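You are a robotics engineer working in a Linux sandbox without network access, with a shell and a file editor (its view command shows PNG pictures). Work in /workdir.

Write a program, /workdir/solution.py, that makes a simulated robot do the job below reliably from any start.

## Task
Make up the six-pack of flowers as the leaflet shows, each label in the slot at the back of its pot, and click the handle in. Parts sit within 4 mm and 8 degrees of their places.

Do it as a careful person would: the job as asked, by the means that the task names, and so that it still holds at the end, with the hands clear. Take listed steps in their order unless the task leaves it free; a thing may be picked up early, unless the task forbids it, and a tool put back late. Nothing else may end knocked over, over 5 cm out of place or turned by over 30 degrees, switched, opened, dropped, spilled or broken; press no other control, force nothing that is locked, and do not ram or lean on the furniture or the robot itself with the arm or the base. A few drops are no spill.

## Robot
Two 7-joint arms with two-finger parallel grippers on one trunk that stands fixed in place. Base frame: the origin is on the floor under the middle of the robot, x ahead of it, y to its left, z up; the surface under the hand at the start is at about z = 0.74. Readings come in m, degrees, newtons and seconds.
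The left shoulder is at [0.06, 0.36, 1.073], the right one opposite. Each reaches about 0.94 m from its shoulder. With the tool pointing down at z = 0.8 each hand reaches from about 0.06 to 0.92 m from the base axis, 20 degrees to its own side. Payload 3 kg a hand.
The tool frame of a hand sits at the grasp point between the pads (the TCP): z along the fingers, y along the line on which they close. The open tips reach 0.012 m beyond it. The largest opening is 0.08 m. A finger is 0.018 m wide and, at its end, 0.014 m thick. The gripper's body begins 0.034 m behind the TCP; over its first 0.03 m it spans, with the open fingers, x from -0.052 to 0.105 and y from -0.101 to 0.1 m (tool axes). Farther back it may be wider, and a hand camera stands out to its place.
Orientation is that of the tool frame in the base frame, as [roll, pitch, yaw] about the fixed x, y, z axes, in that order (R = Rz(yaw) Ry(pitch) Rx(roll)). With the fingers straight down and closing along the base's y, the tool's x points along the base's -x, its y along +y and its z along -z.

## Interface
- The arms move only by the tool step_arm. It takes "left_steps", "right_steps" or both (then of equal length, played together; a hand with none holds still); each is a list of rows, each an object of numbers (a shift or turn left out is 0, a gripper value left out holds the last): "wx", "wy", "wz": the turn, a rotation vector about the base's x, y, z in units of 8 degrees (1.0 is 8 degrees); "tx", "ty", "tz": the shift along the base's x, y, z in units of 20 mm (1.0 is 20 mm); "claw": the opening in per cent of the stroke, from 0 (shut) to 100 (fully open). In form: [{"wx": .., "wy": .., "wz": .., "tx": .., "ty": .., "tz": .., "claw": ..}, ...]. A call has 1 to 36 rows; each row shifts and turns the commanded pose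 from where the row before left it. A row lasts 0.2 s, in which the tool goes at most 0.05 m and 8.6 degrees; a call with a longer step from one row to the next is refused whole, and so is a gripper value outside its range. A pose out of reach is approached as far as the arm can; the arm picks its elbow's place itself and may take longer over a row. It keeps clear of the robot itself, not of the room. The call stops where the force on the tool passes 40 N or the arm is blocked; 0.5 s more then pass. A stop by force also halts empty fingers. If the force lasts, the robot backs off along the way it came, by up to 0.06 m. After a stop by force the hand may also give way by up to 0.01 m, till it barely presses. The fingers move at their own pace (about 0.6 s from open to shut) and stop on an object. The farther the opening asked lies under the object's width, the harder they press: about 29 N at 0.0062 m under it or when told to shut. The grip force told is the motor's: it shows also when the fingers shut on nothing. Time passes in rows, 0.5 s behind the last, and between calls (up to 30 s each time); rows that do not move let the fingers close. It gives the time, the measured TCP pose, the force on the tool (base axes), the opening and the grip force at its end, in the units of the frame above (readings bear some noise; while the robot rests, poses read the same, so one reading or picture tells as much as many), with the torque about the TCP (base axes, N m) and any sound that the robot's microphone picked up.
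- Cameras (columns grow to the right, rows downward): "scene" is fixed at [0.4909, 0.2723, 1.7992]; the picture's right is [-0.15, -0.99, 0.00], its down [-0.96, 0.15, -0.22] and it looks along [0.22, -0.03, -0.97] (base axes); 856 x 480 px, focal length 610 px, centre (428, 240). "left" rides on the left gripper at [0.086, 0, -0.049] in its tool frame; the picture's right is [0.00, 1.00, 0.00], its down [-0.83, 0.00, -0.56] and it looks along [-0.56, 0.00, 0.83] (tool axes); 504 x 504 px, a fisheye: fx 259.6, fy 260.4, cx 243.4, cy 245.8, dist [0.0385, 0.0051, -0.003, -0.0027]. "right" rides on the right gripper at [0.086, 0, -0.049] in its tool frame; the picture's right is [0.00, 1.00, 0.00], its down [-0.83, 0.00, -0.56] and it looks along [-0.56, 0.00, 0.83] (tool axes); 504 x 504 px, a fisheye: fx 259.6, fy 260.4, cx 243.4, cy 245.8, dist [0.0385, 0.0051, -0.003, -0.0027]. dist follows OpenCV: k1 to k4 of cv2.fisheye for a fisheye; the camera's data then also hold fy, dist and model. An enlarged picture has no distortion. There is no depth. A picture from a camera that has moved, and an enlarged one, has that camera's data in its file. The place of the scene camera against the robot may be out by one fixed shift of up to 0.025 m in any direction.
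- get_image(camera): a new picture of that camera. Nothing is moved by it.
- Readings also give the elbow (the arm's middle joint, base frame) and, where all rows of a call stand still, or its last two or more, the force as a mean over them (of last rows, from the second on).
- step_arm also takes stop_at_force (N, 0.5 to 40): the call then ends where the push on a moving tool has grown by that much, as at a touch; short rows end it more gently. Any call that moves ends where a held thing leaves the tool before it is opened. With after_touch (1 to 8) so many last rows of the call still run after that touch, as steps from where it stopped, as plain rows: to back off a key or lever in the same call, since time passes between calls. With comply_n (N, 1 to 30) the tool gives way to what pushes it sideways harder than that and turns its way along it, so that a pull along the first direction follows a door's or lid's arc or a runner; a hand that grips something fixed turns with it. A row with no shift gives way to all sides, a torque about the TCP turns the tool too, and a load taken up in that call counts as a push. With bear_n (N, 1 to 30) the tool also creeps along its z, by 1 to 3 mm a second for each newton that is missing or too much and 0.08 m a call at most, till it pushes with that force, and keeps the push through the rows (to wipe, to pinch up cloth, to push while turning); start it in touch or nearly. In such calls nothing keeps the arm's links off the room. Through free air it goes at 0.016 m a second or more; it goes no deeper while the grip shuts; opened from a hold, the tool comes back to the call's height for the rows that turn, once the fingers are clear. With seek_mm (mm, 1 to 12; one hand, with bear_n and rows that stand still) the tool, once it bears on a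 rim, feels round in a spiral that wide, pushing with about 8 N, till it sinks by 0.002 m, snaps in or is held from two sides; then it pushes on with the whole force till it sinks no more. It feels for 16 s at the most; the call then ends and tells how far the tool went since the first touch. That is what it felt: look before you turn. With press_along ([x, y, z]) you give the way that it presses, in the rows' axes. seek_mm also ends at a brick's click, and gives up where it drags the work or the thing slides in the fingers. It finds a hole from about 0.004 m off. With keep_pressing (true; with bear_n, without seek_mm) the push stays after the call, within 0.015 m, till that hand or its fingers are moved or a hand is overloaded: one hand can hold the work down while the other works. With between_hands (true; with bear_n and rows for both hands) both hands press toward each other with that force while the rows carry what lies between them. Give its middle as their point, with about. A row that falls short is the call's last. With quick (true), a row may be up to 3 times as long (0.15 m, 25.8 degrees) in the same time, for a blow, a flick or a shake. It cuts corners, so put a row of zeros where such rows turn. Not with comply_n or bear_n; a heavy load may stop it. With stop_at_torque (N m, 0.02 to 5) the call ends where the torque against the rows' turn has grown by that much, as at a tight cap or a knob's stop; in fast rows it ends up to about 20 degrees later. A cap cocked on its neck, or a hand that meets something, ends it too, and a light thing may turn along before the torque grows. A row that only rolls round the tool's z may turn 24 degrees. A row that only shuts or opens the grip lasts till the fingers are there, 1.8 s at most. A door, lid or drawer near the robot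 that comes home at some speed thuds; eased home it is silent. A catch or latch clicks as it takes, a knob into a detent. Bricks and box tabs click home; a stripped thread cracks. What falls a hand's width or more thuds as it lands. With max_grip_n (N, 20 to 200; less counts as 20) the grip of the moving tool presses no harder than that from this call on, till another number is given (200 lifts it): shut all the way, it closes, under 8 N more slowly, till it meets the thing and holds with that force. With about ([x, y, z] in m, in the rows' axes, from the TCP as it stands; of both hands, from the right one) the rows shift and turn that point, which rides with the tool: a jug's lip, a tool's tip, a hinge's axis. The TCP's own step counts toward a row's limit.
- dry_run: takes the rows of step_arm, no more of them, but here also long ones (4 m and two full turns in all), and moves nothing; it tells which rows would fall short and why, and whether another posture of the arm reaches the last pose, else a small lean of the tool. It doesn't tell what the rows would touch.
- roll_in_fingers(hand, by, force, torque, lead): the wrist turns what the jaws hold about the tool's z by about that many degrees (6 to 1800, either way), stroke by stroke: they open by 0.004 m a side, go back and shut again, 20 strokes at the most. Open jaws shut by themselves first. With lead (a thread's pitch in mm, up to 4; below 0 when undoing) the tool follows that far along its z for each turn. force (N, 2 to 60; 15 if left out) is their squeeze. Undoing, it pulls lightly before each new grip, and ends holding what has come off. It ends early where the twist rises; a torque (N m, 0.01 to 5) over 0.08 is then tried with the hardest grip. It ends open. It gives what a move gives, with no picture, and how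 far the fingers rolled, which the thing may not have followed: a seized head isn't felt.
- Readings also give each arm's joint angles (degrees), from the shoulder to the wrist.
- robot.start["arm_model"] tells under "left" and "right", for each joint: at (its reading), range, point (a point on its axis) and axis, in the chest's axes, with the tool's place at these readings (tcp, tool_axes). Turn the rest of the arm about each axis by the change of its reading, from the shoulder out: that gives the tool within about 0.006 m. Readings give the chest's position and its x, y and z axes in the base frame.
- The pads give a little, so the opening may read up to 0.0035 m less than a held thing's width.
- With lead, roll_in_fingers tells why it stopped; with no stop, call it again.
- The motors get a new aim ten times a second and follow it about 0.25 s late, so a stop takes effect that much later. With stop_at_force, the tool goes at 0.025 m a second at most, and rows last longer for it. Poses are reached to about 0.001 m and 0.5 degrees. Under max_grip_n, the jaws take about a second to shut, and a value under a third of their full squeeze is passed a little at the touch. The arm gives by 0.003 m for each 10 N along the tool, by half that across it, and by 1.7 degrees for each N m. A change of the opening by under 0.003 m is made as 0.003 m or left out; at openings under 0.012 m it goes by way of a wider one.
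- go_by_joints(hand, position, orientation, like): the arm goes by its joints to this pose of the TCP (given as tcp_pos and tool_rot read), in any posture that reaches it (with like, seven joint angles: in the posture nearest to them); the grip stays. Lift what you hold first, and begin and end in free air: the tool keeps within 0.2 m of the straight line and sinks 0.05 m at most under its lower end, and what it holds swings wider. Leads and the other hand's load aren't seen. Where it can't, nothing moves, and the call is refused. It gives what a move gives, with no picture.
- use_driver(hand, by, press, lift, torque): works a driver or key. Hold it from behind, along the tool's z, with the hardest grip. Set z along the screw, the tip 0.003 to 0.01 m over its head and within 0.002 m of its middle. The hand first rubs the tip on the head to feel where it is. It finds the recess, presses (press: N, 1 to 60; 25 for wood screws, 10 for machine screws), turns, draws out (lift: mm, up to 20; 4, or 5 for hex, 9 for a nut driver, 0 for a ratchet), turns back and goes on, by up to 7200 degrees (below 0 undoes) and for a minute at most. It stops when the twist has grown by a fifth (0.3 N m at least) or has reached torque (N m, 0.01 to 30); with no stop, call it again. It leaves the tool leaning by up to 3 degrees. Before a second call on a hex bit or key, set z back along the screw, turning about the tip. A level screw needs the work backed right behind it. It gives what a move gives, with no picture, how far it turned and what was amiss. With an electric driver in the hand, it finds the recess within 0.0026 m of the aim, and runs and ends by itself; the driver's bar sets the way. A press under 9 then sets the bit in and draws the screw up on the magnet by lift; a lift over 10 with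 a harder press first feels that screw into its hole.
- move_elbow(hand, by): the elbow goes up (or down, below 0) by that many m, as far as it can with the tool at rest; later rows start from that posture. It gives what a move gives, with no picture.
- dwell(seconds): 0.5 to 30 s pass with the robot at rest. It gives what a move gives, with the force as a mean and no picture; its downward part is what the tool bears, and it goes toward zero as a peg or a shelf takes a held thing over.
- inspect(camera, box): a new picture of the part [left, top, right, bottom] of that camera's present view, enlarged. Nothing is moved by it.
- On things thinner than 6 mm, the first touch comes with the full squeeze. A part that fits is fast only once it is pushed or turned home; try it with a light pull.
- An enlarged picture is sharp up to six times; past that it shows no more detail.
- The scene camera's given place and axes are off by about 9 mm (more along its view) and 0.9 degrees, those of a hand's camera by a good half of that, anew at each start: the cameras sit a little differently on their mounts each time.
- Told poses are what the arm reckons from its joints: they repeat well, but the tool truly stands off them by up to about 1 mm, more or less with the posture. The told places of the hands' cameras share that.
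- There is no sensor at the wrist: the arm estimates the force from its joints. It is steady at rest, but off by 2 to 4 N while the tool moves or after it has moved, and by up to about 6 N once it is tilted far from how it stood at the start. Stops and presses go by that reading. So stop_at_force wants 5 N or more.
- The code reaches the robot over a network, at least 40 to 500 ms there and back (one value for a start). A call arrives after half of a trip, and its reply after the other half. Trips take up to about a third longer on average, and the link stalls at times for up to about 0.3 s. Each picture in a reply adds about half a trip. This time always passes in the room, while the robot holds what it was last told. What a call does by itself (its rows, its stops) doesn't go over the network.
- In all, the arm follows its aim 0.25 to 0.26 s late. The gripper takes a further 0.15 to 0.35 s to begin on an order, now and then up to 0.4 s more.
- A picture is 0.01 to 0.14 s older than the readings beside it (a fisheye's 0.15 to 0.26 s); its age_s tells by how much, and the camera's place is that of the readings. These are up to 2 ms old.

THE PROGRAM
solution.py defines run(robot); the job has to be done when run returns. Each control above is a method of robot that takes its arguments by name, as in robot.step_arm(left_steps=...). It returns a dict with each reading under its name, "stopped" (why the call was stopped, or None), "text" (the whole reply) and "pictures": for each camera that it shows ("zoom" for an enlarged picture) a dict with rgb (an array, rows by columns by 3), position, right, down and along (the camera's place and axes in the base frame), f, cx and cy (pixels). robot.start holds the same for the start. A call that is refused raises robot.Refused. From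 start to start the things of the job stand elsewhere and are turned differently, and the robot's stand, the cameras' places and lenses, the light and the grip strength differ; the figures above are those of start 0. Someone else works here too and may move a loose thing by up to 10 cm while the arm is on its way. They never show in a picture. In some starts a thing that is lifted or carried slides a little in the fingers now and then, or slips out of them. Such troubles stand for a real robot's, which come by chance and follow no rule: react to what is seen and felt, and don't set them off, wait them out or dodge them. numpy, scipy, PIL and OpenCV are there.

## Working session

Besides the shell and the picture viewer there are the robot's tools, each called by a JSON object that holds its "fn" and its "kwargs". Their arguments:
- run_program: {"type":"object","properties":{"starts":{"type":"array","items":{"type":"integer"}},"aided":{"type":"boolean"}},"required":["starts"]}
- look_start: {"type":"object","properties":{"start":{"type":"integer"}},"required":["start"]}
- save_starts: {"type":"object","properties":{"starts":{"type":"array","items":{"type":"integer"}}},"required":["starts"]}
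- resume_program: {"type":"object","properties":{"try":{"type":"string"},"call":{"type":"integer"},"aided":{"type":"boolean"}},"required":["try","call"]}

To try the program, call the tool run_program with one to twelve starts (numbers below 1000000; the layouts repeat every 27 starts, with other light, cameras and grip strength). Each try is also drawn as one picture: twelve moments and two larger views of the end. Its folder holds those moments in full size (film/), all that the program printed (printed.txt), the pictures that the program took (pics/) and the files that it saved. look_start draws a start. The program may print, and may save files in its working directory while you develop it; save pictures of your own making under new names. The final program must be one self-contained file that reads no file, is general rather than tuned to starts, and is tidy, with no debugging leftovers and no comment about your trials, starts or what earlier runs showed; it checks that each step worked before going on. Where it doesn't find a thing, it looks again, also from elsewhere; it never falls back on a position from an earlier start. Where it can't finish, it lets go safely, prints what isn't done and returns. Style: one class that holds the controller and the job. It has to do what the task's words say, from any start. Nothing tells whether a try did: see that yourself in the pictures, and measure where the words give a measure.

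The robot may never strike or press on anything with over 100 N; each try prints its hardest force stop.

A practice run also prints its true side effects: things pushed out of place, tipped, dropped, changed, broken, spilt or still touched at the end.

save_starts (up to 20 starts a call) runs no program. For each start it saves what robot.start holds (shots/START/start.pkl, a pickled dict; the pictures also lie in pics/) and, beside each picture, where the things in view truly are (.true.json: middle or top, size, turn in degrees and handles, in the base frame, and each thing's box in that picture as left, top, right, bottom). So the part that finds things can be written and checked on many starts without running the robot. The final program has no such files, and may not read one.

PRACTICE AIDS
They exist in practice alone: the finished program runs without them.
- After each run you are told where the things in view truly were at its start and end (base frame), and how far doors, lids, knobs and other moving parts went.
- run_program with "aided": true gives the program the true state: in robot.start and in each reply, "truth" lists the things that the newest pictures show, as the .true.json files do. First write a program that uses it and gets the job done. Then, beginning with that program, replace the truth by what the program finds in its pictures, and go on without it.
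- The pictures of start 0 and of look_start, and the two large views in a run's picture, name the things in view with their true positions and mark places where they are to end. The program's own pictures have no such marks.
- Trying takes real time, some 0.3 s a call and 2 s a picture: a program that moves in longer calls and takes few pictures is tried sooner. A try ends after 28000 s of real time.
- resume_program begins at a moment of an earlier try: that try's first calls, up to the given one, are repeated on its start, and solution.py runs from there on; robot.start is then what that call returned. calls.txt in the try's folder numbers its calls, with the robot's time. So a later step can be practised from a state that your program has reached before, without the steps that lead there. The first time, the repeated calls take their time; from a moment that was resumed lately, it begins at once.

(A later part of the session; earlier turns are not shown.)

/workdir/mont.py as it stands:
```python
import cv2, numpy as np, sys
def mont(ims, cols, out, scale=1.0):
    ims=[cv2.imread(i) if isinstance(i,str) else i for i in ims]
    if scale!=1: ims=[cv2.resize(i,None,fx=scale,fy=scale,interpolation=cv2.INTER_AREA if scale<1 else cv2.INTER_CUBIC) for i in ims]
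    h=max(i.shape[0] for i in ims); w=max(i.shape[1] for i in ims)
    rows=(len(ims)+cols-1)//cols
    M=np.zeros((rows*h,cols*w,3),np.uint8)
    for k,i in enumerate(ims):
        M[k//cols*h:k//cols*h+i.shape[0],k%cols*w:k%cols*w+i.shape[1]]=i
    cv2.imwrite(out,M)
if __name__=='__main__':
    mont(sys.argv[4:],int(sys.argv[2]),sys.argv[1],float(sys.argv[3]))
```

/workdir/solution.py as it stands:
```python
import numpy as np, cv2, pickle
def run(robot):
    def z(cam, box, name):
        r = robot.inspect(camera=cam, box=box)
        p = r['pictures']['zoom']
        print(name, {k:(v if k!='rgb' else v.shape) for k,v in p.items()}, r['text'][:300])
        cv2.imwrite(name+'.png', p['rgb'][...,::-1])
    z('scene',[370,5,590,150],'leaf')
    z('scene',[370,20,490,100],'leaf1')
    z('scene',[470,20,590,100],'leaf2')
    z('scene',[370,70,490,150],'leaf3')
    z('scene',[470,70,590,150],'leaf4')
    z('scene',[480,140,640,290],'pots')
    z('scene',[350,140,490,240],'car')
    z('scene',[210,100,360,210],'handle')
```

View /workdir/v/a.png

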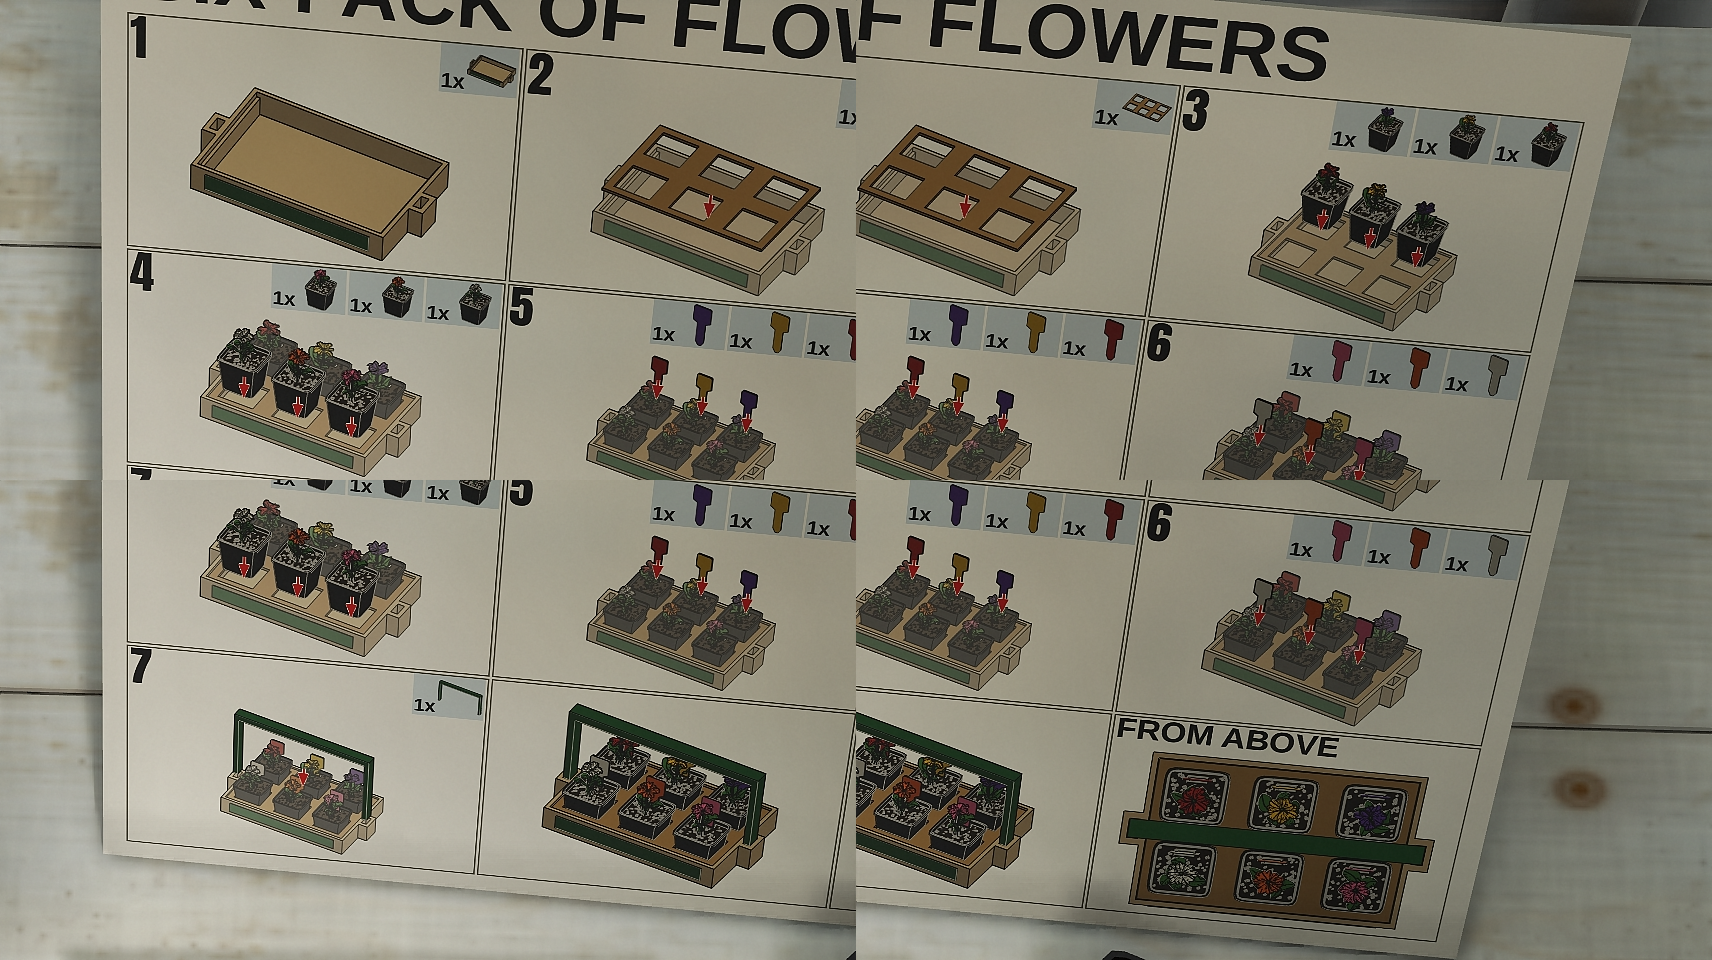

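View /workdir/v/b.png

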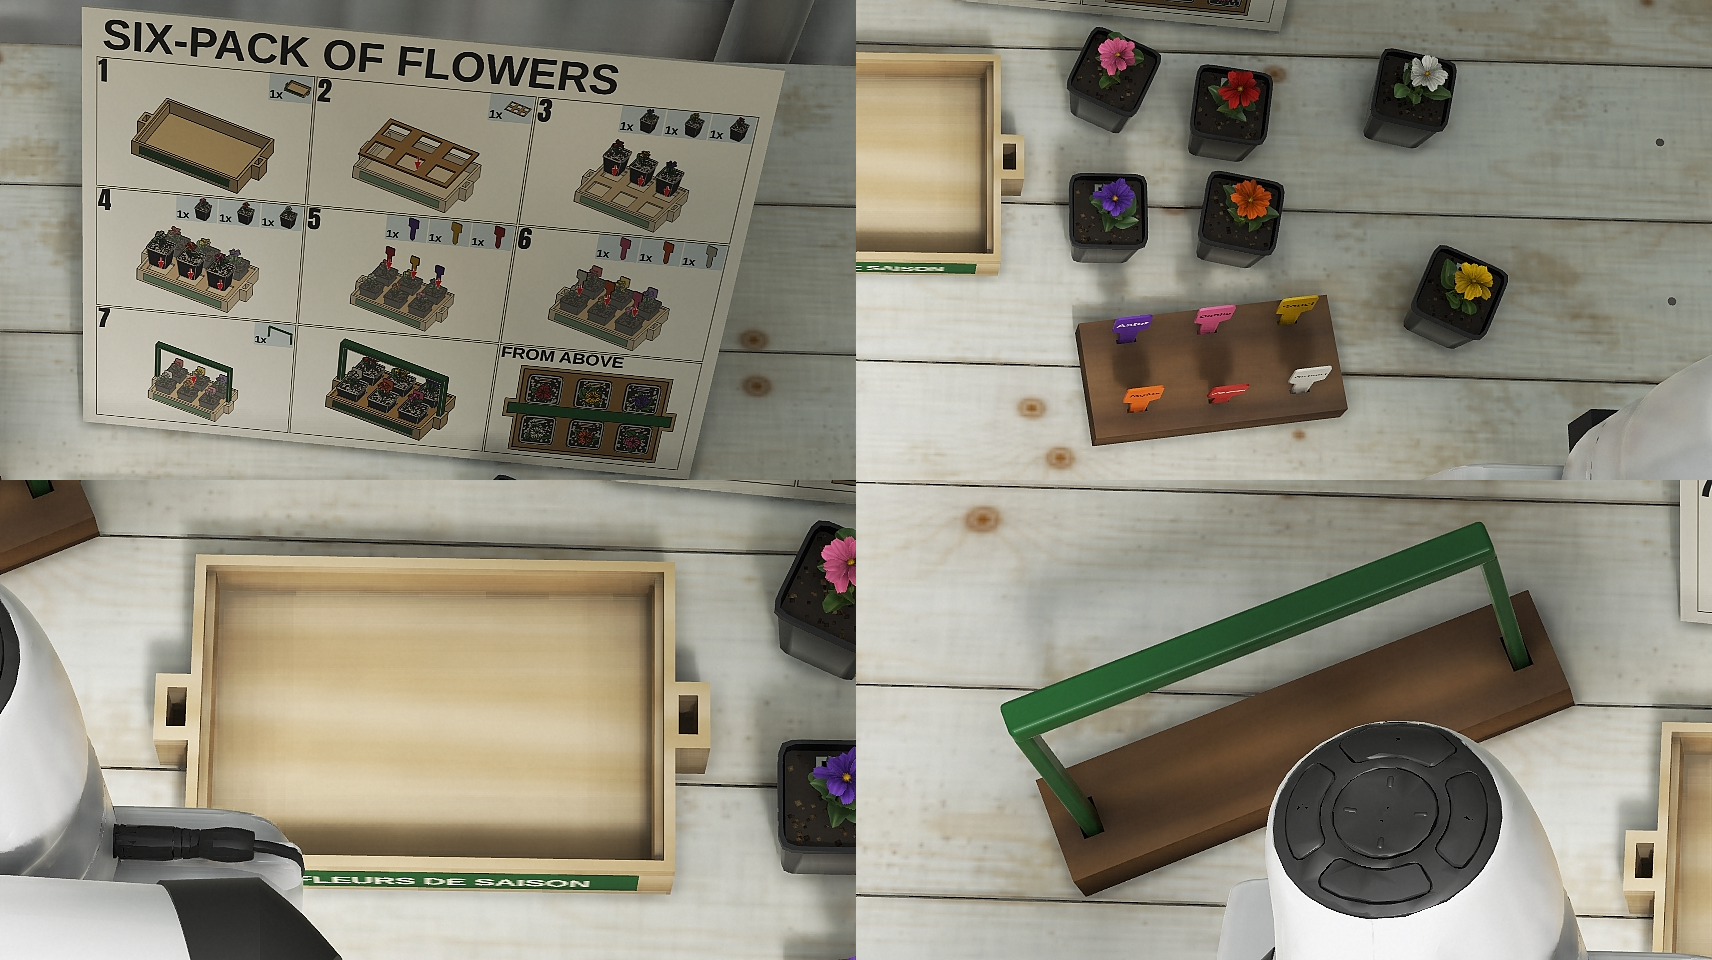

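View /workdir/runs/003_start3/film.png

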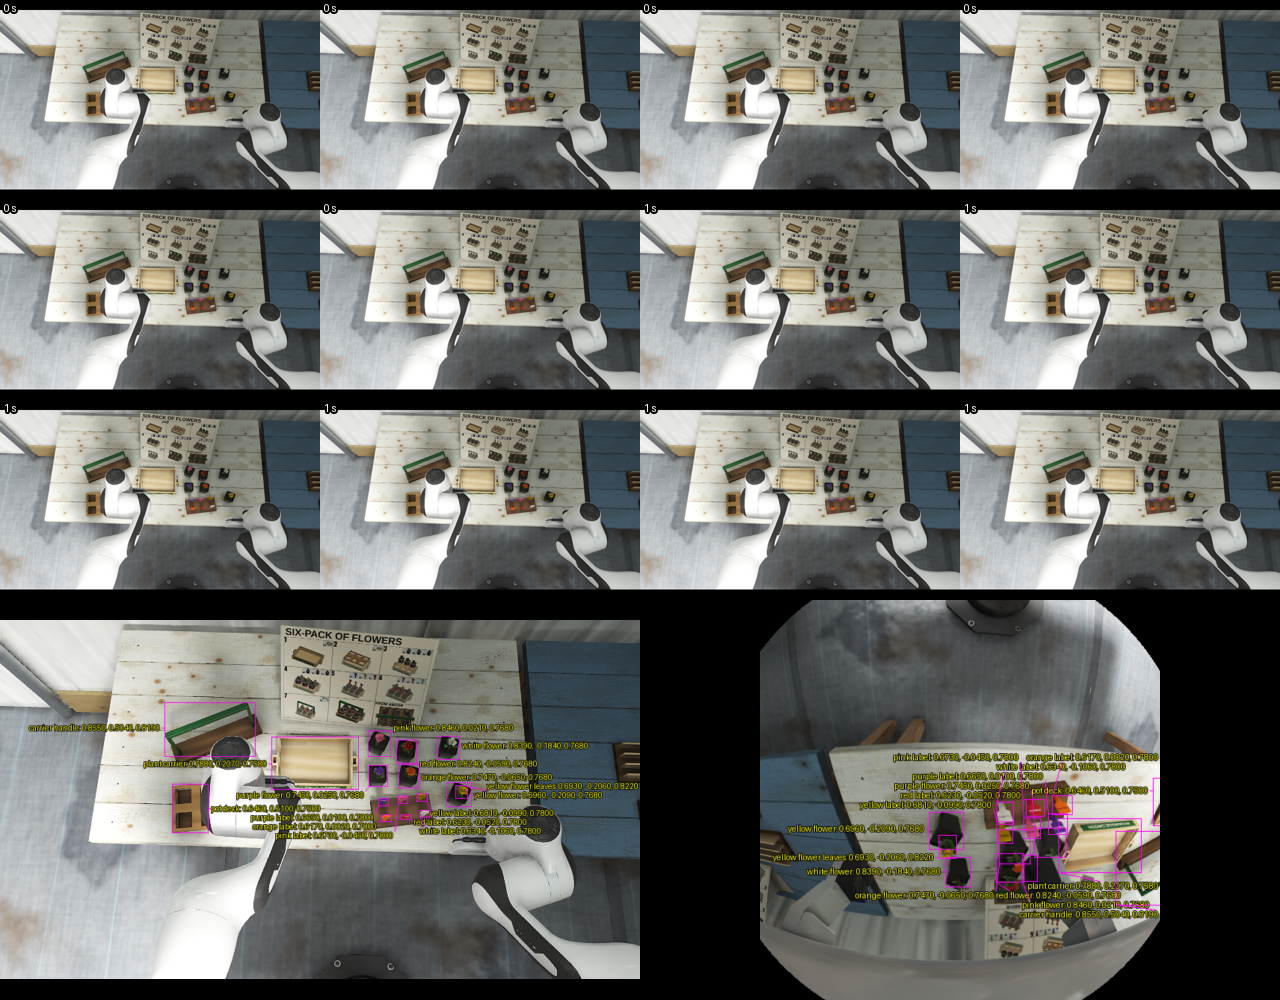

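```bash
cd /workdir; cat > base.py <<'E'
import numpy as np, cv2, pickle, time
from scipy.spatial.transform import Rotation as Rot
def Rrpy(r): return Rot.from_euler('xyz', r, degrees=True).as_matrix()
def Rz(a): return Rot.from_euler('z', a, degrees=True).as_matrix()
def Ry(a): return Rot.from_euler('y', a, degrees=True).as_matrix()
def Rx(a): return Rot.from_euler('x', a, degrees=True).as_matrix()
DOWN=np.diag([-1.,1,-1])
def tool(yaw=0,tilt=0,roll=0): return Rz(yaw)@Rx(roll)@Ry(-tilt)@DOWN
class B:
    def __init__(s,robot):
        s.r=robot; s.st=dict(robot.start); s.log=[]
    def pose(s,h): return np.array(s.st[h+'_tcp_pos']),Rrpy(s.st[h+'_tool_rot'])
    def rows(s,h,p,R,claw=None,v=0.04,w=7.5):
        p0,R0=s.pose(h); d=np.array(p)-p0; rv=Rot.from_matrix(R@R0.T).as_rotvec(degrees=True)
        n=max(1,int(np.ceil(max(np.linalg.norm(d)/v,np.linalg.norm(rv)/w))))
        row=dict(zip(['tx','ty','tz','wx','wy','wz'],map(float,np.r_[d/n/.02,rv/n/8])))
        if claw is not None: row['claw']=claw
        return [row]*n
    def step(s,h,rows,**k):
        r=s.r.step_arm(**{h+'_steps':rows},**k); s.st.update(r); return r
    def go(s,h,p,R,claw=None,v=0.04,w=7.5,**k):
        rows=s.rows(h,p,R,claw,v,w)
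        while rows:
            r=s.step(h,rows[:36],**k); rows=rows[36:]
            if r['stopped']: break
        q,Q=s.pose(h)
        print('go',h,np.round(p,4),'err',np.round((q-p)*1000,1),np.round(Rot.from_matrix(Q@R.T).as_rotvec(degrees=True),2),r['stopped'],'F',r[h+'_force'],'w',r[h+'_grip_width'],r[h+'_gripper_force'],list(r.get('pictures',{})))
        return r
    def zoom(s,cam,box,name=None):
        r=s.r.inspect(camera=cam,box=[float(b) for b in box]); p=r['pictures']['zoom']
        p['name']=name; p['cam']=cam
        if cam!='scene': p['tp'],p['tR']=s.pose(cam)
        s.log.append(p)
        if name: cv2.imwrite(name+'.png',p['rgb'][...,::-1])
        return p
    def pix(s,h,P):
        p,R=s.pose(h); c=R.T@(np.array(P)-p)-[0.086,0,-0.049]
        x,y,z=c[1],c@[-0.828,0,-0.561],c@[-0.561,0,0.828]
        r=np.hypot(x,y); t=np.arctan2(r,z); td=t*(1+.0385*t*t+.0051*t**4)
        return 243.4+259.6*td*x/r,245.8+260.4*td*y/r
    def look(s,h,P,half,name=None):
        u,v=s.pix(h,P); return s.zoom(h,[max(0,u-half),max(0,v-half),min(504,u+half),min(504,v+half)],name)
    def save(s): pickle.dump(s.log,open('log.pkl','wb'))
E
cat > ex.py <<'E'
def run(robot):
    b=B(robot)
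    t=time.time()
    r=b.go('right',[0.70,-0.205,0.93],tool(0,0)); print(time.time()-t, r['text'], list(r))
    Y=[0.748,-0.205,0.80]
    b.zoom('right',[0,0,504,504],'full')
    b.look('right',Y,45,'y1')
    b.go('right',[0.79,-0.205,0.90],tool(0,0))
    b.look('right',Y,60,'y2')
    b.go('right',[0.80,-0.205,0.90],tool(0,-25))
    b.look('right',Y,60,'y3')
    b.go('right',[0.70,-0.205,0.90],tool(0,30))
    b.look('right',Y,60,'y4')
    b.go('right',[0.70,-0.24,0.90],tool(50,10))
    b.look('right',Y,60,'y5')
    b.go('right',[0.62,-0.035,0.90],tool(0,0))
    b.look('right',[0.65,-0.035,0.78],110,'l1')
    b.look('right',[0.623,-0.035,0.78],50,'l2')
    b.zoom('right',[0,300,252,504],'f1')
    b.zoom('right',[252,300,504,504],'f2')
    b.go('right',[0.60,-0.035,0.88],tool(0,25))
    b.look('right',[0.623,-0.035,0.78],60,'l3')
    b.look('right',[0.738,-0.099,0.8],45,'o1')
    b.go('right',[0.76,-0.099,0.93],tool(0,-15))
    b.look('right',[0.738,-0.099,0.8],45,'o2')
    b.go('right',[0.6,-0.25,1.0],tool(0,0))
    b.go('left',[0.64,0.507,0.93],tool(0,0))
    b.look('left',[0.644,0.507,0.758],140,'d1')
    b.go('left',[0.75,0.229,0.95],tool(0,0))
    b.look('left',[0.752,0.229,0.758],140,'c1')
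    b.go('left',[0.80,0.34,0.87],tool(0,0))
    b.look('left',[0.776,0.343,0.776],45,'c2')
    b.save()
E
cat base.py ex.py > solution.py
python3 - <<'E'
import cv2,pickle,numpy as np
from mont import mont
ims=[]
for s in range(27):
    d=pickle.load(open(f'shots/{s}/start.pkl','rb'));p=d['pictures']['scene']
    X,Y=np.meshgrid(np.linspace(0.42,-0.12,380),np.linspace(1.12,0.88,170))
    P=np.stack([Y,X,X*0+0.78],-1)-p['position']
    u=P@p['right']/(P@p['along'])*p['f']+p['cx'];v=P@p['down']/(P@p['along'])*p['f']+p['cy']
    ims.append(cv2.remap(p['rgb'][...,::-1].copy(),u.astype('f'),v.astype('f'),cv2.INTER_CUBIC))
mont(ims,5,'v/a.png')
E
```

```text
(no output)
```

{"fn": "run_program", "kwargs": {"starts": [0]}}

```text
start 0: the program ran to its end; ended at 24 s after 28 calls; force stops 0; side effects: none; picture: runs/004_start0/film.png
truly, at the start (base frame, m): plant carrier middle [0.752, 0.229, 0.758], turned -102.0 degrees; pot deck middle [0.644, 0.507, 0.758], turned -98.0 degrees; red flower middle [0.888, -0.053, 0.768], turned -82.0 degrees; red label middle [0.623, -0.035, 0.78], turned -89.0 degrees; yellow flower middle [0.748, -0.205, 0.768], turned -131.0 degrees; yellow label middle [0.674, -0.089, 0.78], turned -89.0 degrees; purple flower middle [0.734, 0.041, 0.768], turned -96.0 degrees; purple label middle [0.672, 0.021, 0.78], turned -89.0 degrees; white flower middle [0.811, -0.073, 0.768], turned -88.0 degrees; white label middle [0.626, -0.09, 0.78], turned -89.0 degrees; orange flower middle [0.738, -0.099, 0.768], turned -90.0 degrees; orange label middle [0.624, 0.02, 0.78], turned -89.0 degrees; pink flower middle [0.837, 0.029, 0.768], turned -100.0 degrees; pink label middle [0.673, -0.034, 0.78], turned -89.0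 degrees; carrier handle middle [0.825, 0.535, 0.819], turned -78.0 degrees; yellow flower leaves middle [0.746, -0.202, 0.822], turned to 0.0 degrees (shut 0.0, open 75.0)
truly, at the end (base frame, m): plant carrier middle [0.752, 0.229, 0.758], turned -102.0 degrees; pot deck middle [0.644, 0.507, 0.758], turned -98.0 degrees; red flower middle [0.888, -0.053, 0.768], turned -82.0 degrees; red label middle [0.623, -0.035, 0.78], turned -89.0 degrees; yellow flower middle [0.748, -0.205, 0.768], turned -131.0 degrees; yellow label middle [0.674, -0.089, 0.78], turned -89.0 degrees; purple flower middle [0.734, 0.041, 0.768], turned -96.0 degrees; purple label middle [0.672, 0.021, 0.78], turned -89.0 degrees; white flower middle [0.811, -0.073, 0.768], turned -88.0 degrees; white label middle [0.626, -0.09, 0.78], turned -89.0 degrees; orange flower middle [0.738, -0.099, 0.768], turned -90.0 degrees; orange label middle [0.624, 0.02, 0.78], turned -89.0 degrees; pink flower middle [0.837, 0.029, 0.768], turned -100.0 degrees; pink label middle [0.673, -0.034, 0.78], turned -89.0 degrees; carrier handle middle [0.825, 0.535, 0.819], turned -78.0 degrees; handle block middle [0.825, 0.535, 0.751], turned -78.0 degrees
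truly, parts that move: yellow flower leaves turns from 0 (shut) to 75 (open) degrees: 0 at the start, 0 to 0 on the way, 0 at the end; orange flower leaves turns from 0 (shut) to 75 (open) degrees: -0 at the start, -0 to -0 on the way, -0 at the end; purple flower leaves turns from 0 (shut) to 75 (open) degrees: -0 at the start, -0 to -0 on the way, -0 at the end
 [ 0.7   -0.205  0.93 ] err [0.8 0.4 0.4] [-0.   0.1  0. ] None F [-0.7, -1.9, -0.6] w 0.08 0.0 []
0.6620779037475586 clock: 1.4
left_tcp_pos: [0.4441, 0.2694, 1.0771]
left_tool_rot: [-180.0, 0.0, 179.9]
left_force: [-0.5, -0.7, -1.4]
left_wrist_torque: [0.13, -0.02, 0.16]
left_grip_width: 0.08
left_gripper_force: 0.0
left_joint angles: [5.6, -27.3, 7.1, 145.2, 3.7, 62.0, 10.1]
left_elbow: [-0.0129, 0.3571, 1.391]
right_tcp_pos: [0.7008, -0.2046, 0.9304]
right_tool_rot: [-180.0, -0.1, -180.0]
right_force: [-0.7, -1.9, -0.6]
right_wrist_torque: [0.08, -0.07, 0.07]
right_grip_width: 0.08
right_gripper_force: 0.0
right_joint angles: [10.3, 28.0, 3.8, 100.8, -2.2, 51.4, 15.1]
right_elbow: [0.2759, -0.315, 1.3129]
right joints allow a turn about the tool's z of: [110.0, -250.0]
chest position: [-0.0004, 0.0001, 1.073]
chest axes: [[1.0, 0.0, 0.0003], [0.0, 1.0, -0.0001], [-0.0003, 0.0001, 1.0]] ['stopped', 'text', 'clock', 'left_tcp_pos', 'left_tool_rot', 'left_force', 'left_wrist_torque', 'left_grip_width', 'left_gripper_force', 'left_joint angles', 'left_elbow', 'right_tcp_pos', 'right_tool_rot', 'right_force', 'right_wrist_torque', 'right_grip_width', 'right_gripper_force', 'right_joint angles', 'right_elbow', "right joints allow a turn about the tool's z of", 'chest position', 'chest axes', 'pictures']
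go right [ 0.79  -0.205  0.9  ] err [-1.  -0.3  0.5] [ 0.   0.1 -0.1] None F [1.4, 0.3, 0.3] w 0.08 0.0 []
go right [ 0.8   -0.205  0.9  ] err [-4.6 -0.2 -0.6] [ -0.  -10.5   0. ] None F [0.2, 0.1, -1.5] w 0.08 0.0 []
go right [ 0.7   -0.205  0.9  ] err [-0.6  0.1  1. ] [ 0.  -0.   0.3] None F [3.9, 1.3, 1.3] w 0.08 0.1 []
go right [ 0.7  -0.24  0.9 ] err [ 0.9 -0.9 -0.3] [-0.08  0.06 -0.3 ] None F [1.5, -0.3, -0.3] w 0.08 0.0 []
go right [ 0.62  -0.035  0.9  ] err [-0.4 -0.1 -0.3] [-0.4  0.1 -0.1] None F [1.0, -0.6, -0.6] w 0.08 0.0 []
go right [ 0.6   -0.035  0.88 ] err [ 0.4  0.2 -0.5] [ 0.09 -0.2   0.24] None F [3.5, -0.1, 3.0] w 0.08 0.1 []
go right [ 0.76  -0.099  0.93 ] err [-1.5  0.1 -0.2] [0.19 0.1  0.05] None F [0.0, 0.6, -2.5] w 0.08 0.0 []
go right [ 0.6  -0.25  1.  ] err [0.6 0.2 0.3] [-0.1 -0.4  0.3] None F [1.1, 0.7, 0.7] w 0.08 0.2 []
go left [0.64  0.507 0.93 ] err [-0.6  0.1  0.5] [-0.1  0.1 -0.1] None F [-1.1, -1.1, -0.5] w 0.08 0.0 []
go left [0.75  0.229 0.95 ] err [-0.2  0.3 -0.8] [ 0.2  0.2 -0. ] None F [-0.6, -0.1, -0.3] w 0.08 0.0 []
go left [0.8  0.34 0.87] err [ 0.9 -1.1  0.5] [-0.2  0.  -0.2] None F [0.7, -1.0, -0.9] w 0.08 0.1 []
```

View /workdir/v/a.png

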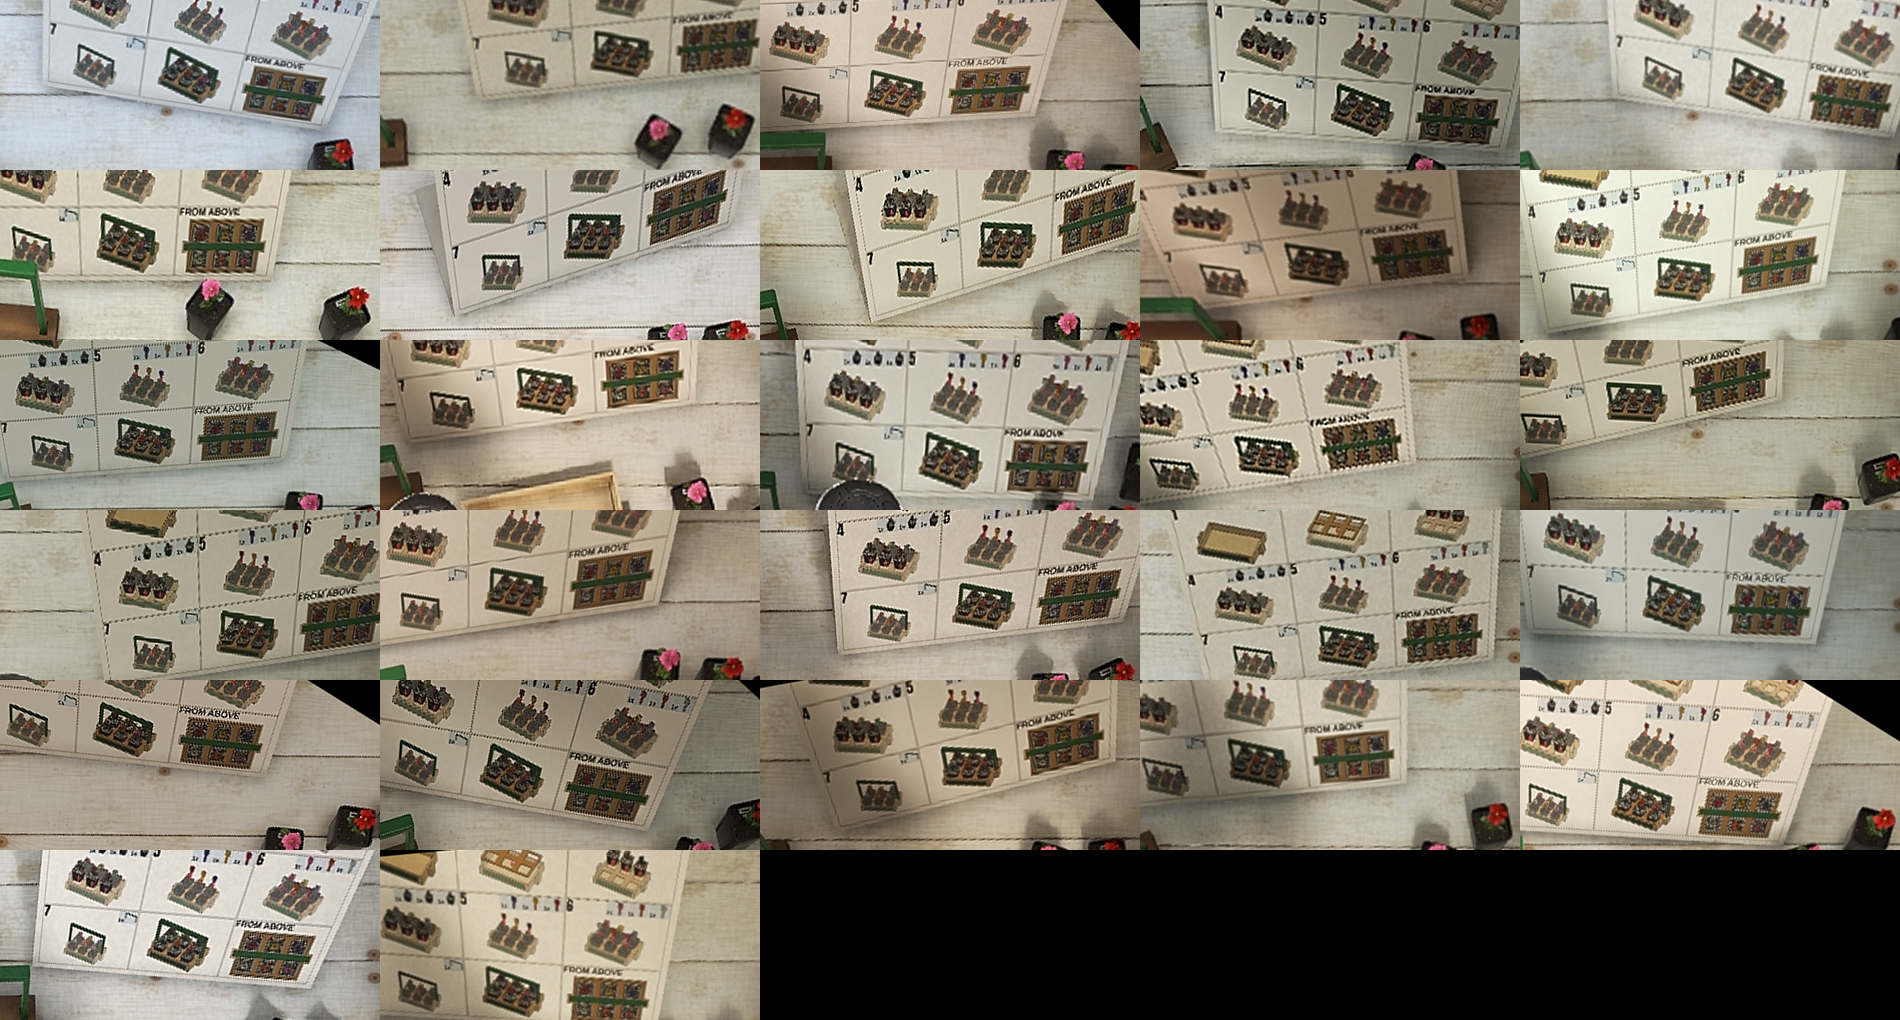

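```bash
cd /workdir; R=runs/004_start0; python3 mont.py v/a.png 4 1 $R/{full,y1,y2,y3,y4,y5,l1,l2,l3,o1,o2,f1,f2,d1,c1,c2}.png
```

```text
(no output)
```

View /workdir/v/a.png

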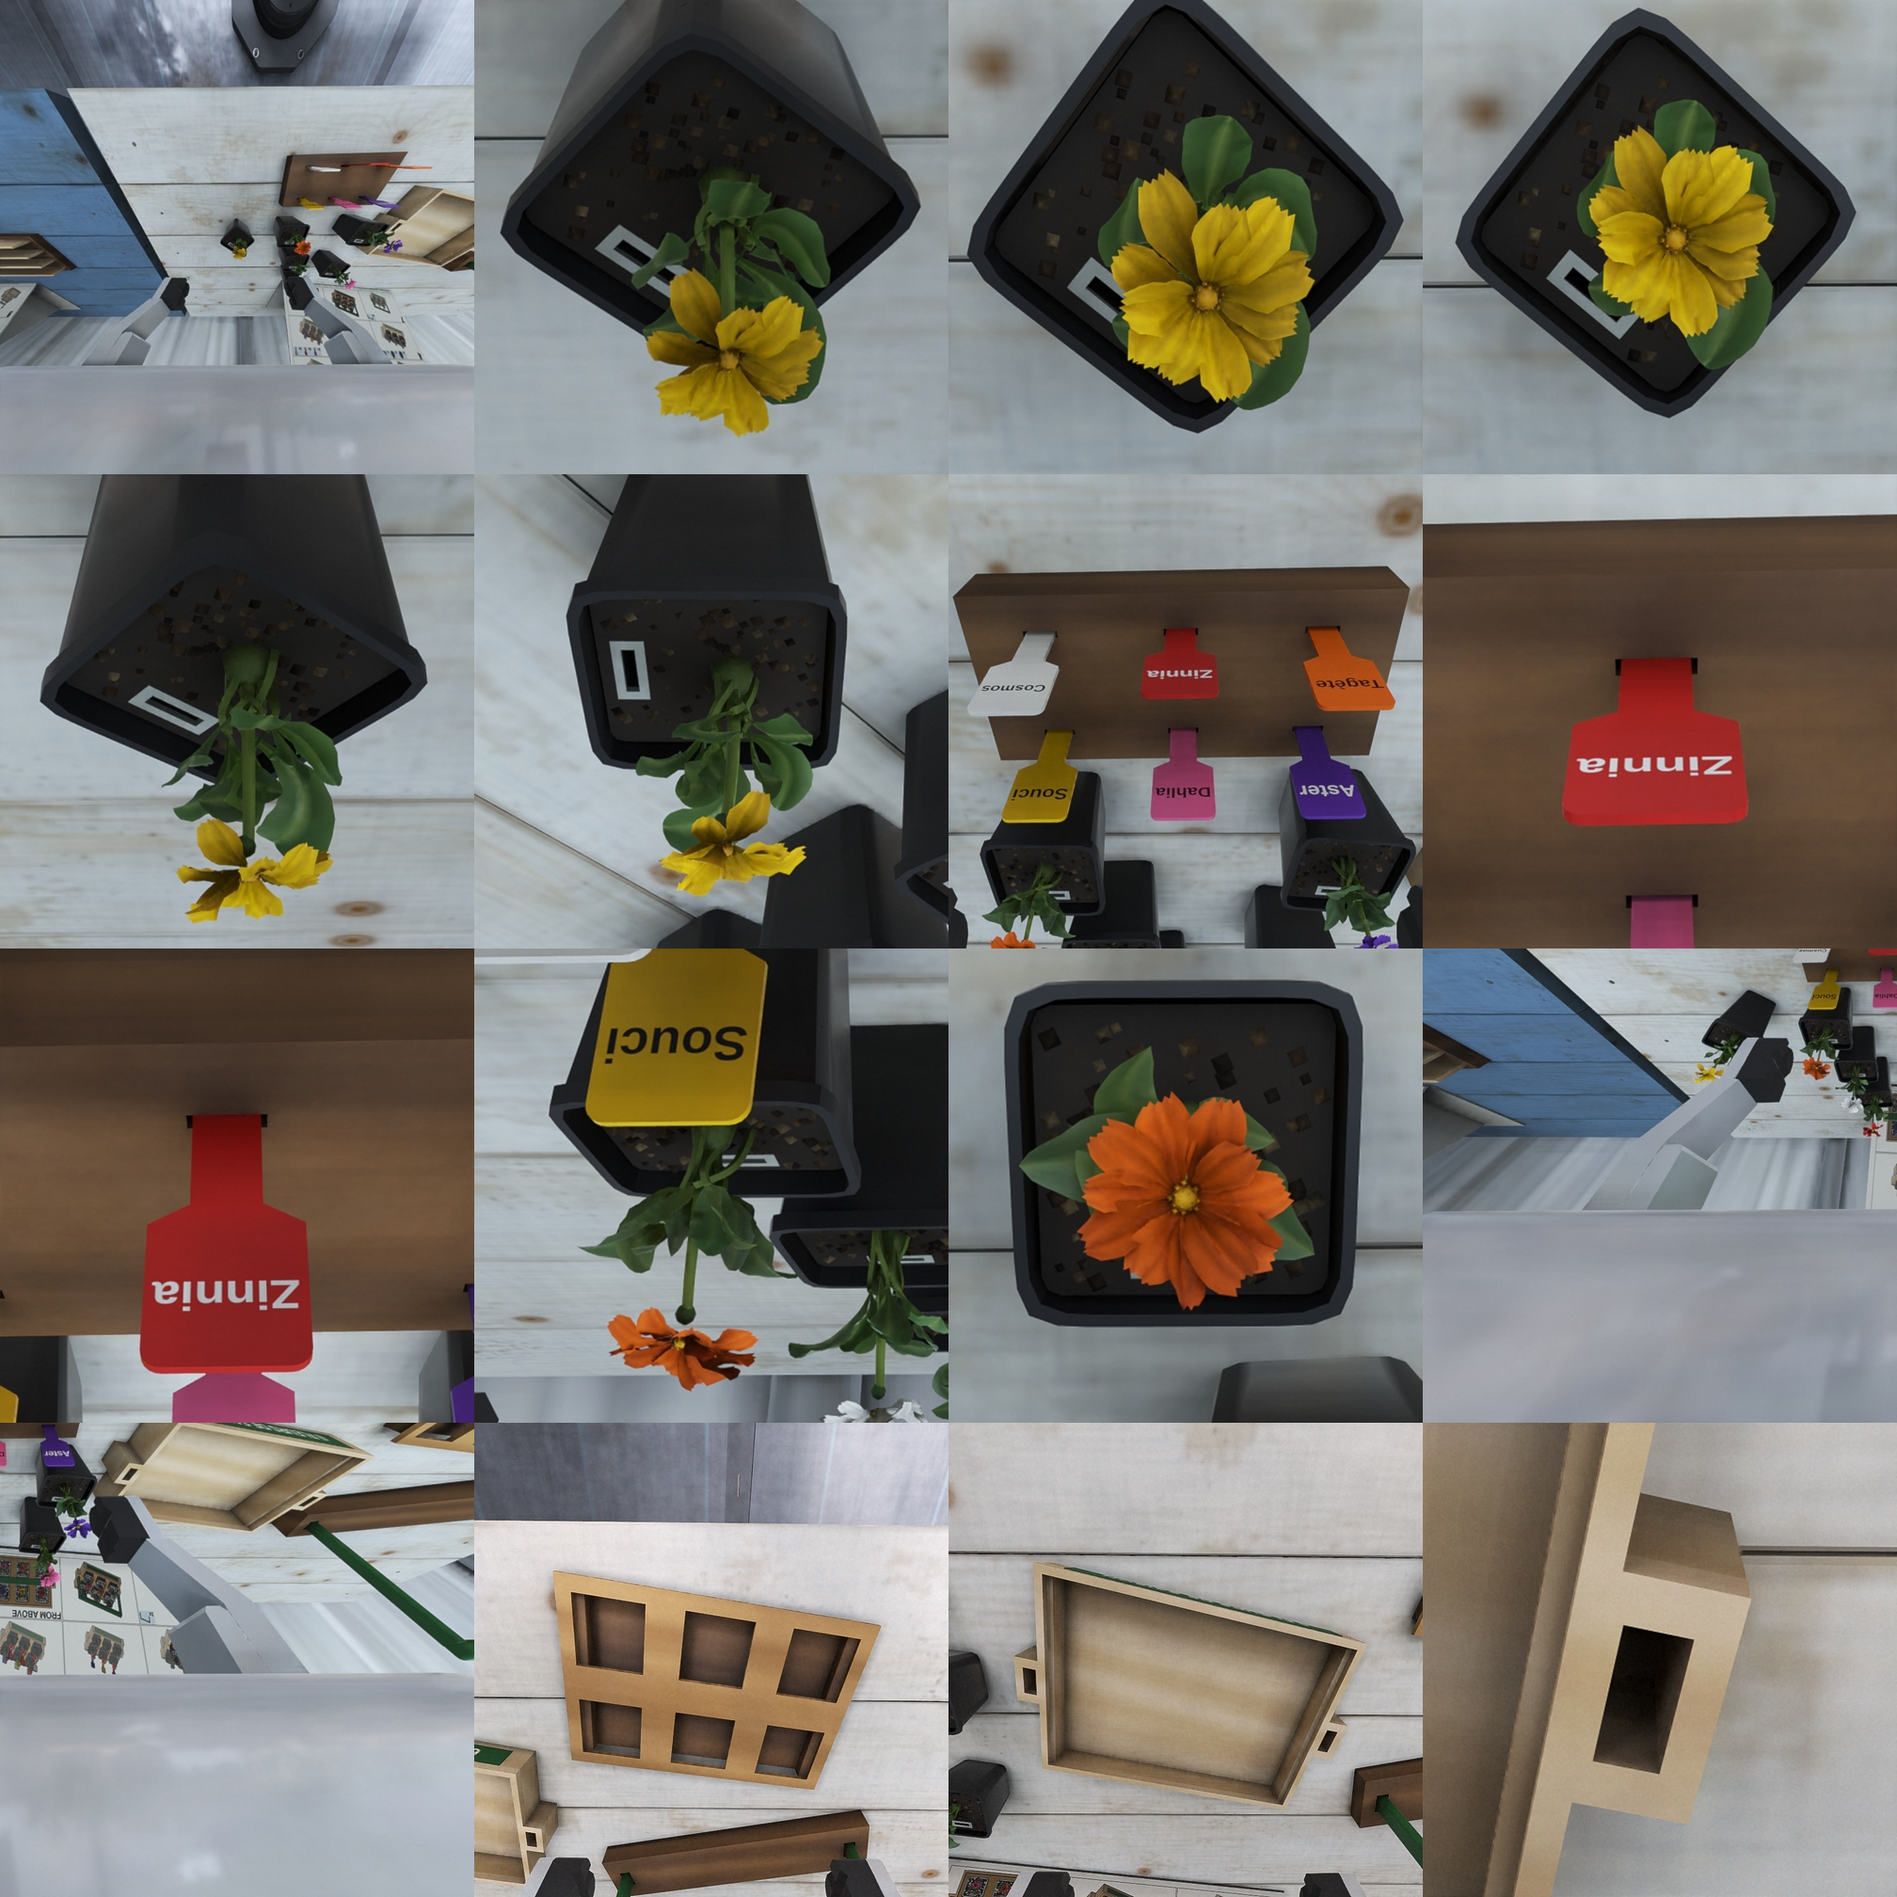

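```bash
cd /workdir; cat >> base.py <<'E'
    def truth(s,*names,cam='scene'):
        r=s.r.get_image(camera=cam); T={t['name']:t for t in r.get('truth',[])}
        for n in T:
            if any(k in n for k in names): print('   T',{k:v for k,v in T[n].items() if k not in('box','moves','shut_open')})
        return T
E
cat > ex.py <<'E'
def run(robot):
    b=B(robot)
    print(type(robot.start['truth']), str(robot.start['truth'])[:300])
    b.go('right',[0.55,-0.12,0.95],tool(0,0))
    b.go('left',[0.55,0.25,1.02],tool(-90,45))
    b.look('left',[0.53,-0.12,1.0],75,'g1')
    b.go('right',[0.55,-0.12,0.95],tool(-90,0))
    b.look('left',[0.55,-0.12,1.0],75,'g2')
    b.go('right',[0.55,-0.12,0.95],tool(0,0))
    b.go('right',[0.55,-0.12,0.95],tool(90,0),claw=0)
    b.look('left',[0.55,-0.12,1.0],75,'g3')
    b.go('right',[0.748,-0.205,0.93],tool(139,0),claw=100)
    b.go('left',[0.62,0.12,0.90],tool(-70,40))
    b.look('left',[0.748,-0.205,0.83],45,'p0')
    for z in [0.84,0.83,0.82,0.815,0.81,0.805,0.80,0.795,0.79,0.785]:
        b.go('right',[0.748,-0.205,z],tool(139,0),v=0.01,stop_at_force=8)
        b.truth('yellow flower',cam='right')
        if z in(0.82,0.81,0.8,0.785): b.look('left',[0.748,-0.205,0.81],30,'p%d'%(z*1000))
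    r=b.step('right',[{'claw':0}],max_grip_n=20); print(r['right_grip_width'],r['right_gripper_force'])
    b.go('right',[0.748,-0.205,0.83],tool(139,0),v=0.01)
    b.truth('yellow flower',cam='right')
    b.look('left',[0.748,-0.205,0.84],30,'q1')
    b.look('right',[0.748,-0.205,0.84],150,'q2')
    b.go('right',[0.748,-0.205,0.785],tool(139,0),v=0.01,stop_at_force=8)
    r=b.step('right',[{'claw':100}])
    b.go('right',[0.748,-0.205,0.9],tool(139,0),v=0.01)
    b.truth('yellow flower',cam='right')
    b.look('left',[0.748,-0.205,0.81],30,'q3')
    b.save()
E
cat base.py ex.py > solution.py
```

```text
(no output)
```

{"fn": "run_program", "kwargs": {"starts": [0], "aided": true}}

```text
start 0: the program ran to its end; ended at 42 s after 45 calls; force stops 0; side effects: none; picture: runs/005_start0/film.png
truly, at the start (base frame, m): plant carrier middle [0.752, 0.229, 0.758], turned -102.0 degrees; pot deck middle [0.644, 0.507, 0.758], turned -98.0 degrees; red flower middle [0.888, -0.053, 0.768], turned -82.0 degrees; red label middle [0.623, -0.035, 0.78], turned -89.0 degrees; yellow flower middle [0.748, -0.205, 0.768], turned -131.0 degrees; yellow label middle [0.674, -0.089, 0.78], turned -89.0 degrees; purple flower middle [0.734, 0.041, 0.768], turned -96.0 degrees; purple label middle [0.672, 0.021, 0.78], turned -89.0 degrees; white flower middle [0.811, -0.073, 0.768], turned -88.0 degrees; white label middle [0.626, -0.09, 0.78], turned -89.0 degrees; orange flower middle [0.738, -0.099, 0.768], turned -90.0 degrees; orange label middle [0.624, 0.02, 0.78], turned -89.0 degrees; pink flower middle [0.837, 0.029, 0.768], turned -100.0 degrees; pink label middle [0.673, -0.034, 0.78], turned -89.0 degrees; carrier handle middle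 [0.825, 0.535, 0.819], turned -78.0 degrees; yellow flower leaves middle [0.746, -0.202, 0.822], turned to 0.0 degrees (shut 0.0, open 75.0)
truly, at the end (base frame, m): plant carrier middle [0.752, 0.229, 0.758], turned -102.0 degrees; pot deck middle [0.644, 0.507, 0.758], turned -98.0 degrees; red flower middle [0.888, -0.053, 0.768], turned -82.0 degrees; red label middle [0.623, -0.035, 0.78], turned -89.0 degrees; yellow flower middle [0.749, -0.205, 0.768], turned -131.0 degrees; yellow label middle [0.674, -0.089, 0.78], turned -89.0 degrees; purple flower middle [0.734, 0.041, 0.768], turned -96.0 degrees; purple label middle [0.672, 0.021, 0.78], turned -89.0 degrees; white flower middle [0.811, -0.073, 0.768], turned -88.0 degrees; white label middle [0.626, -0.09, 0.78], turned -89.0 degrees; orange flower middle [0.738, -0.099, 0.768], turned -90.0 degrees; orange label middle [0.624, 0.02, 0.78], turned -89.0 degrees; pink flower middle [0.837, 0.029, 0.768], turned -100.0 degrees; pink label middle [0.673, -0.034, 0.78], turned -89.0 degrees; carrier handle middle [0.825, 0.535, 0.819], turned -78.0 degrees; yellow flower leaves middle [0.747, -0.201, 0.822], turned to 0.0 degrees (shut 0.0, open 75.0)
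truly, parts that move: yellow flower leaves turns from 0 (shut) to 75 (open) degrees: 0 at the start, -0.3 to 0.2 on the way, 0 at the end; orange flower leaves turns from 0 (shut) to 75 (open) degrees: -0 at the start, -0 to -0 on the way, -0 at the end
w flower', 'centre': [0.748, -0.205, 0.768], 'size': [0.052, 0.052, 0.056], 'yaw': -131.0, 'tilt': 0, 'foot_top_z': [0.74, 0.796]}
   T {'name': 'yellow flower leaves', 'centre': [0.746, -0.202, 0.822], 'axis': [-0.8, 0.6, 0.0], 'pivot': [0.745, -0.203, 0.791], 'now': 0.2}
go right [ 0.748 -0.205  0.79 ] err [ 0.4 -0.4 16. ] [-0.01  0.14  0.1 ] stopped in row 2 (right hand): the force on the tool changed by as much as was asked; the commanded pose now lies on the row's line, as far along as the tool got F [1.0, 0.8, -0.5] w 0.08 0.1 []
   T {'name': 'yellow flower', 'centre': [0.748, -0.205, 0.768], 'size': [0.052, 0.052, 0.056], 'yaw': -131.0, 'tilt': 0, 'foot_top_z': [0.74, 0.796]}
   T {'name': 'yellow flower leaves', 'centre': [0.747, -0.202, 0.822], 'axis': [-0.8, 0.6, 0.0], 'pivot': [0.745, -0.203, 0.791], 'now': -0.1}
go right [ 0.748 -0.205  0.785] err [-0.1 -0.8 21. ] [-0.01  0.14  0.1 ] stopped in row 2 (right hand): the force on the tool changed by as much as was asked; the commanded pose now lies on the row's line, as far along as the tool got F [1.2, -2.6, 0.3] w 0.08 0.0 []
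   T {'name': 'yellow flower', 'centre': [0.748, -0.205, 0.768], 'size': [0.052, 0.052, 0.056], 'yaw': -131.0, 'tilt': 0, 'foot_top_z': [0.74, 0.796]}
   T {'name': 'yellow flower leaves', 'centre': [0.747, -0.202, 0.822], 'axis': [-0.8, 0.6, 0.0], 'pivot': [0.745, -0.203, 0.791], 'now': 0.0}
0.0513 18.3
go right [ 0.748 -0.205  0.83 ] err [-0.3  0.4 -0.5] [-0.01  0.14  0.1 ] None F [0.7, 0.7, -0.2] w 0.0513 17.7 []
   T {'name': 'yellow flower', 'centre': [0.748, -0.204, 0.791], 'size': [0.052, 0.052, 0.056], 'yaw': -131.0, 'tilt': 0, 'foot_top_z': [0.763, 0.819]}
   T {'name': 'yellow flower leaves', 'centre': [0.746, -0.201, 0.845], 'axis': [-0.8, 0.6, 0.0], 'pivot': [0.745, -0.202, 0.814], 'now': -0.0}
go right [ 0.748 -0.205  0.785] err [ 0.4  0.2 21.1] [-0.12 -0.29  0.1 ] stopped in row 4 (right hand): the force on the tool changed by as much as was asked; the commanded pose now lies on the row's line, as far along as the tool got F [1.3, -0.6, -0.7] w 0.0513 17.9 []
go right [ 0.748 -0.205  0.9  ] err [-0.2 -0.3 -0.3] [-0.09  0.21  0.  ] None F [-0.2, -0.3, -0.6] w 0.08 0.0 []
   T {'name': 'yellow flower', 'centre': [0.749, -0.205, 0.768], 'size': [0.052, 0.052, 0.056], 'yaw': -131.0, 'tilt': 0, 'foot_top_z': [0.74, 0.796]}
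   T {'name': 'yellow flower leaves', 'centre': [0.747, -0.201, 0.822], 'axis': [-0.8, 0.6, 0.0], 'pivot': [0.745, -0.202, 0.791], 'now': 0.0}
```

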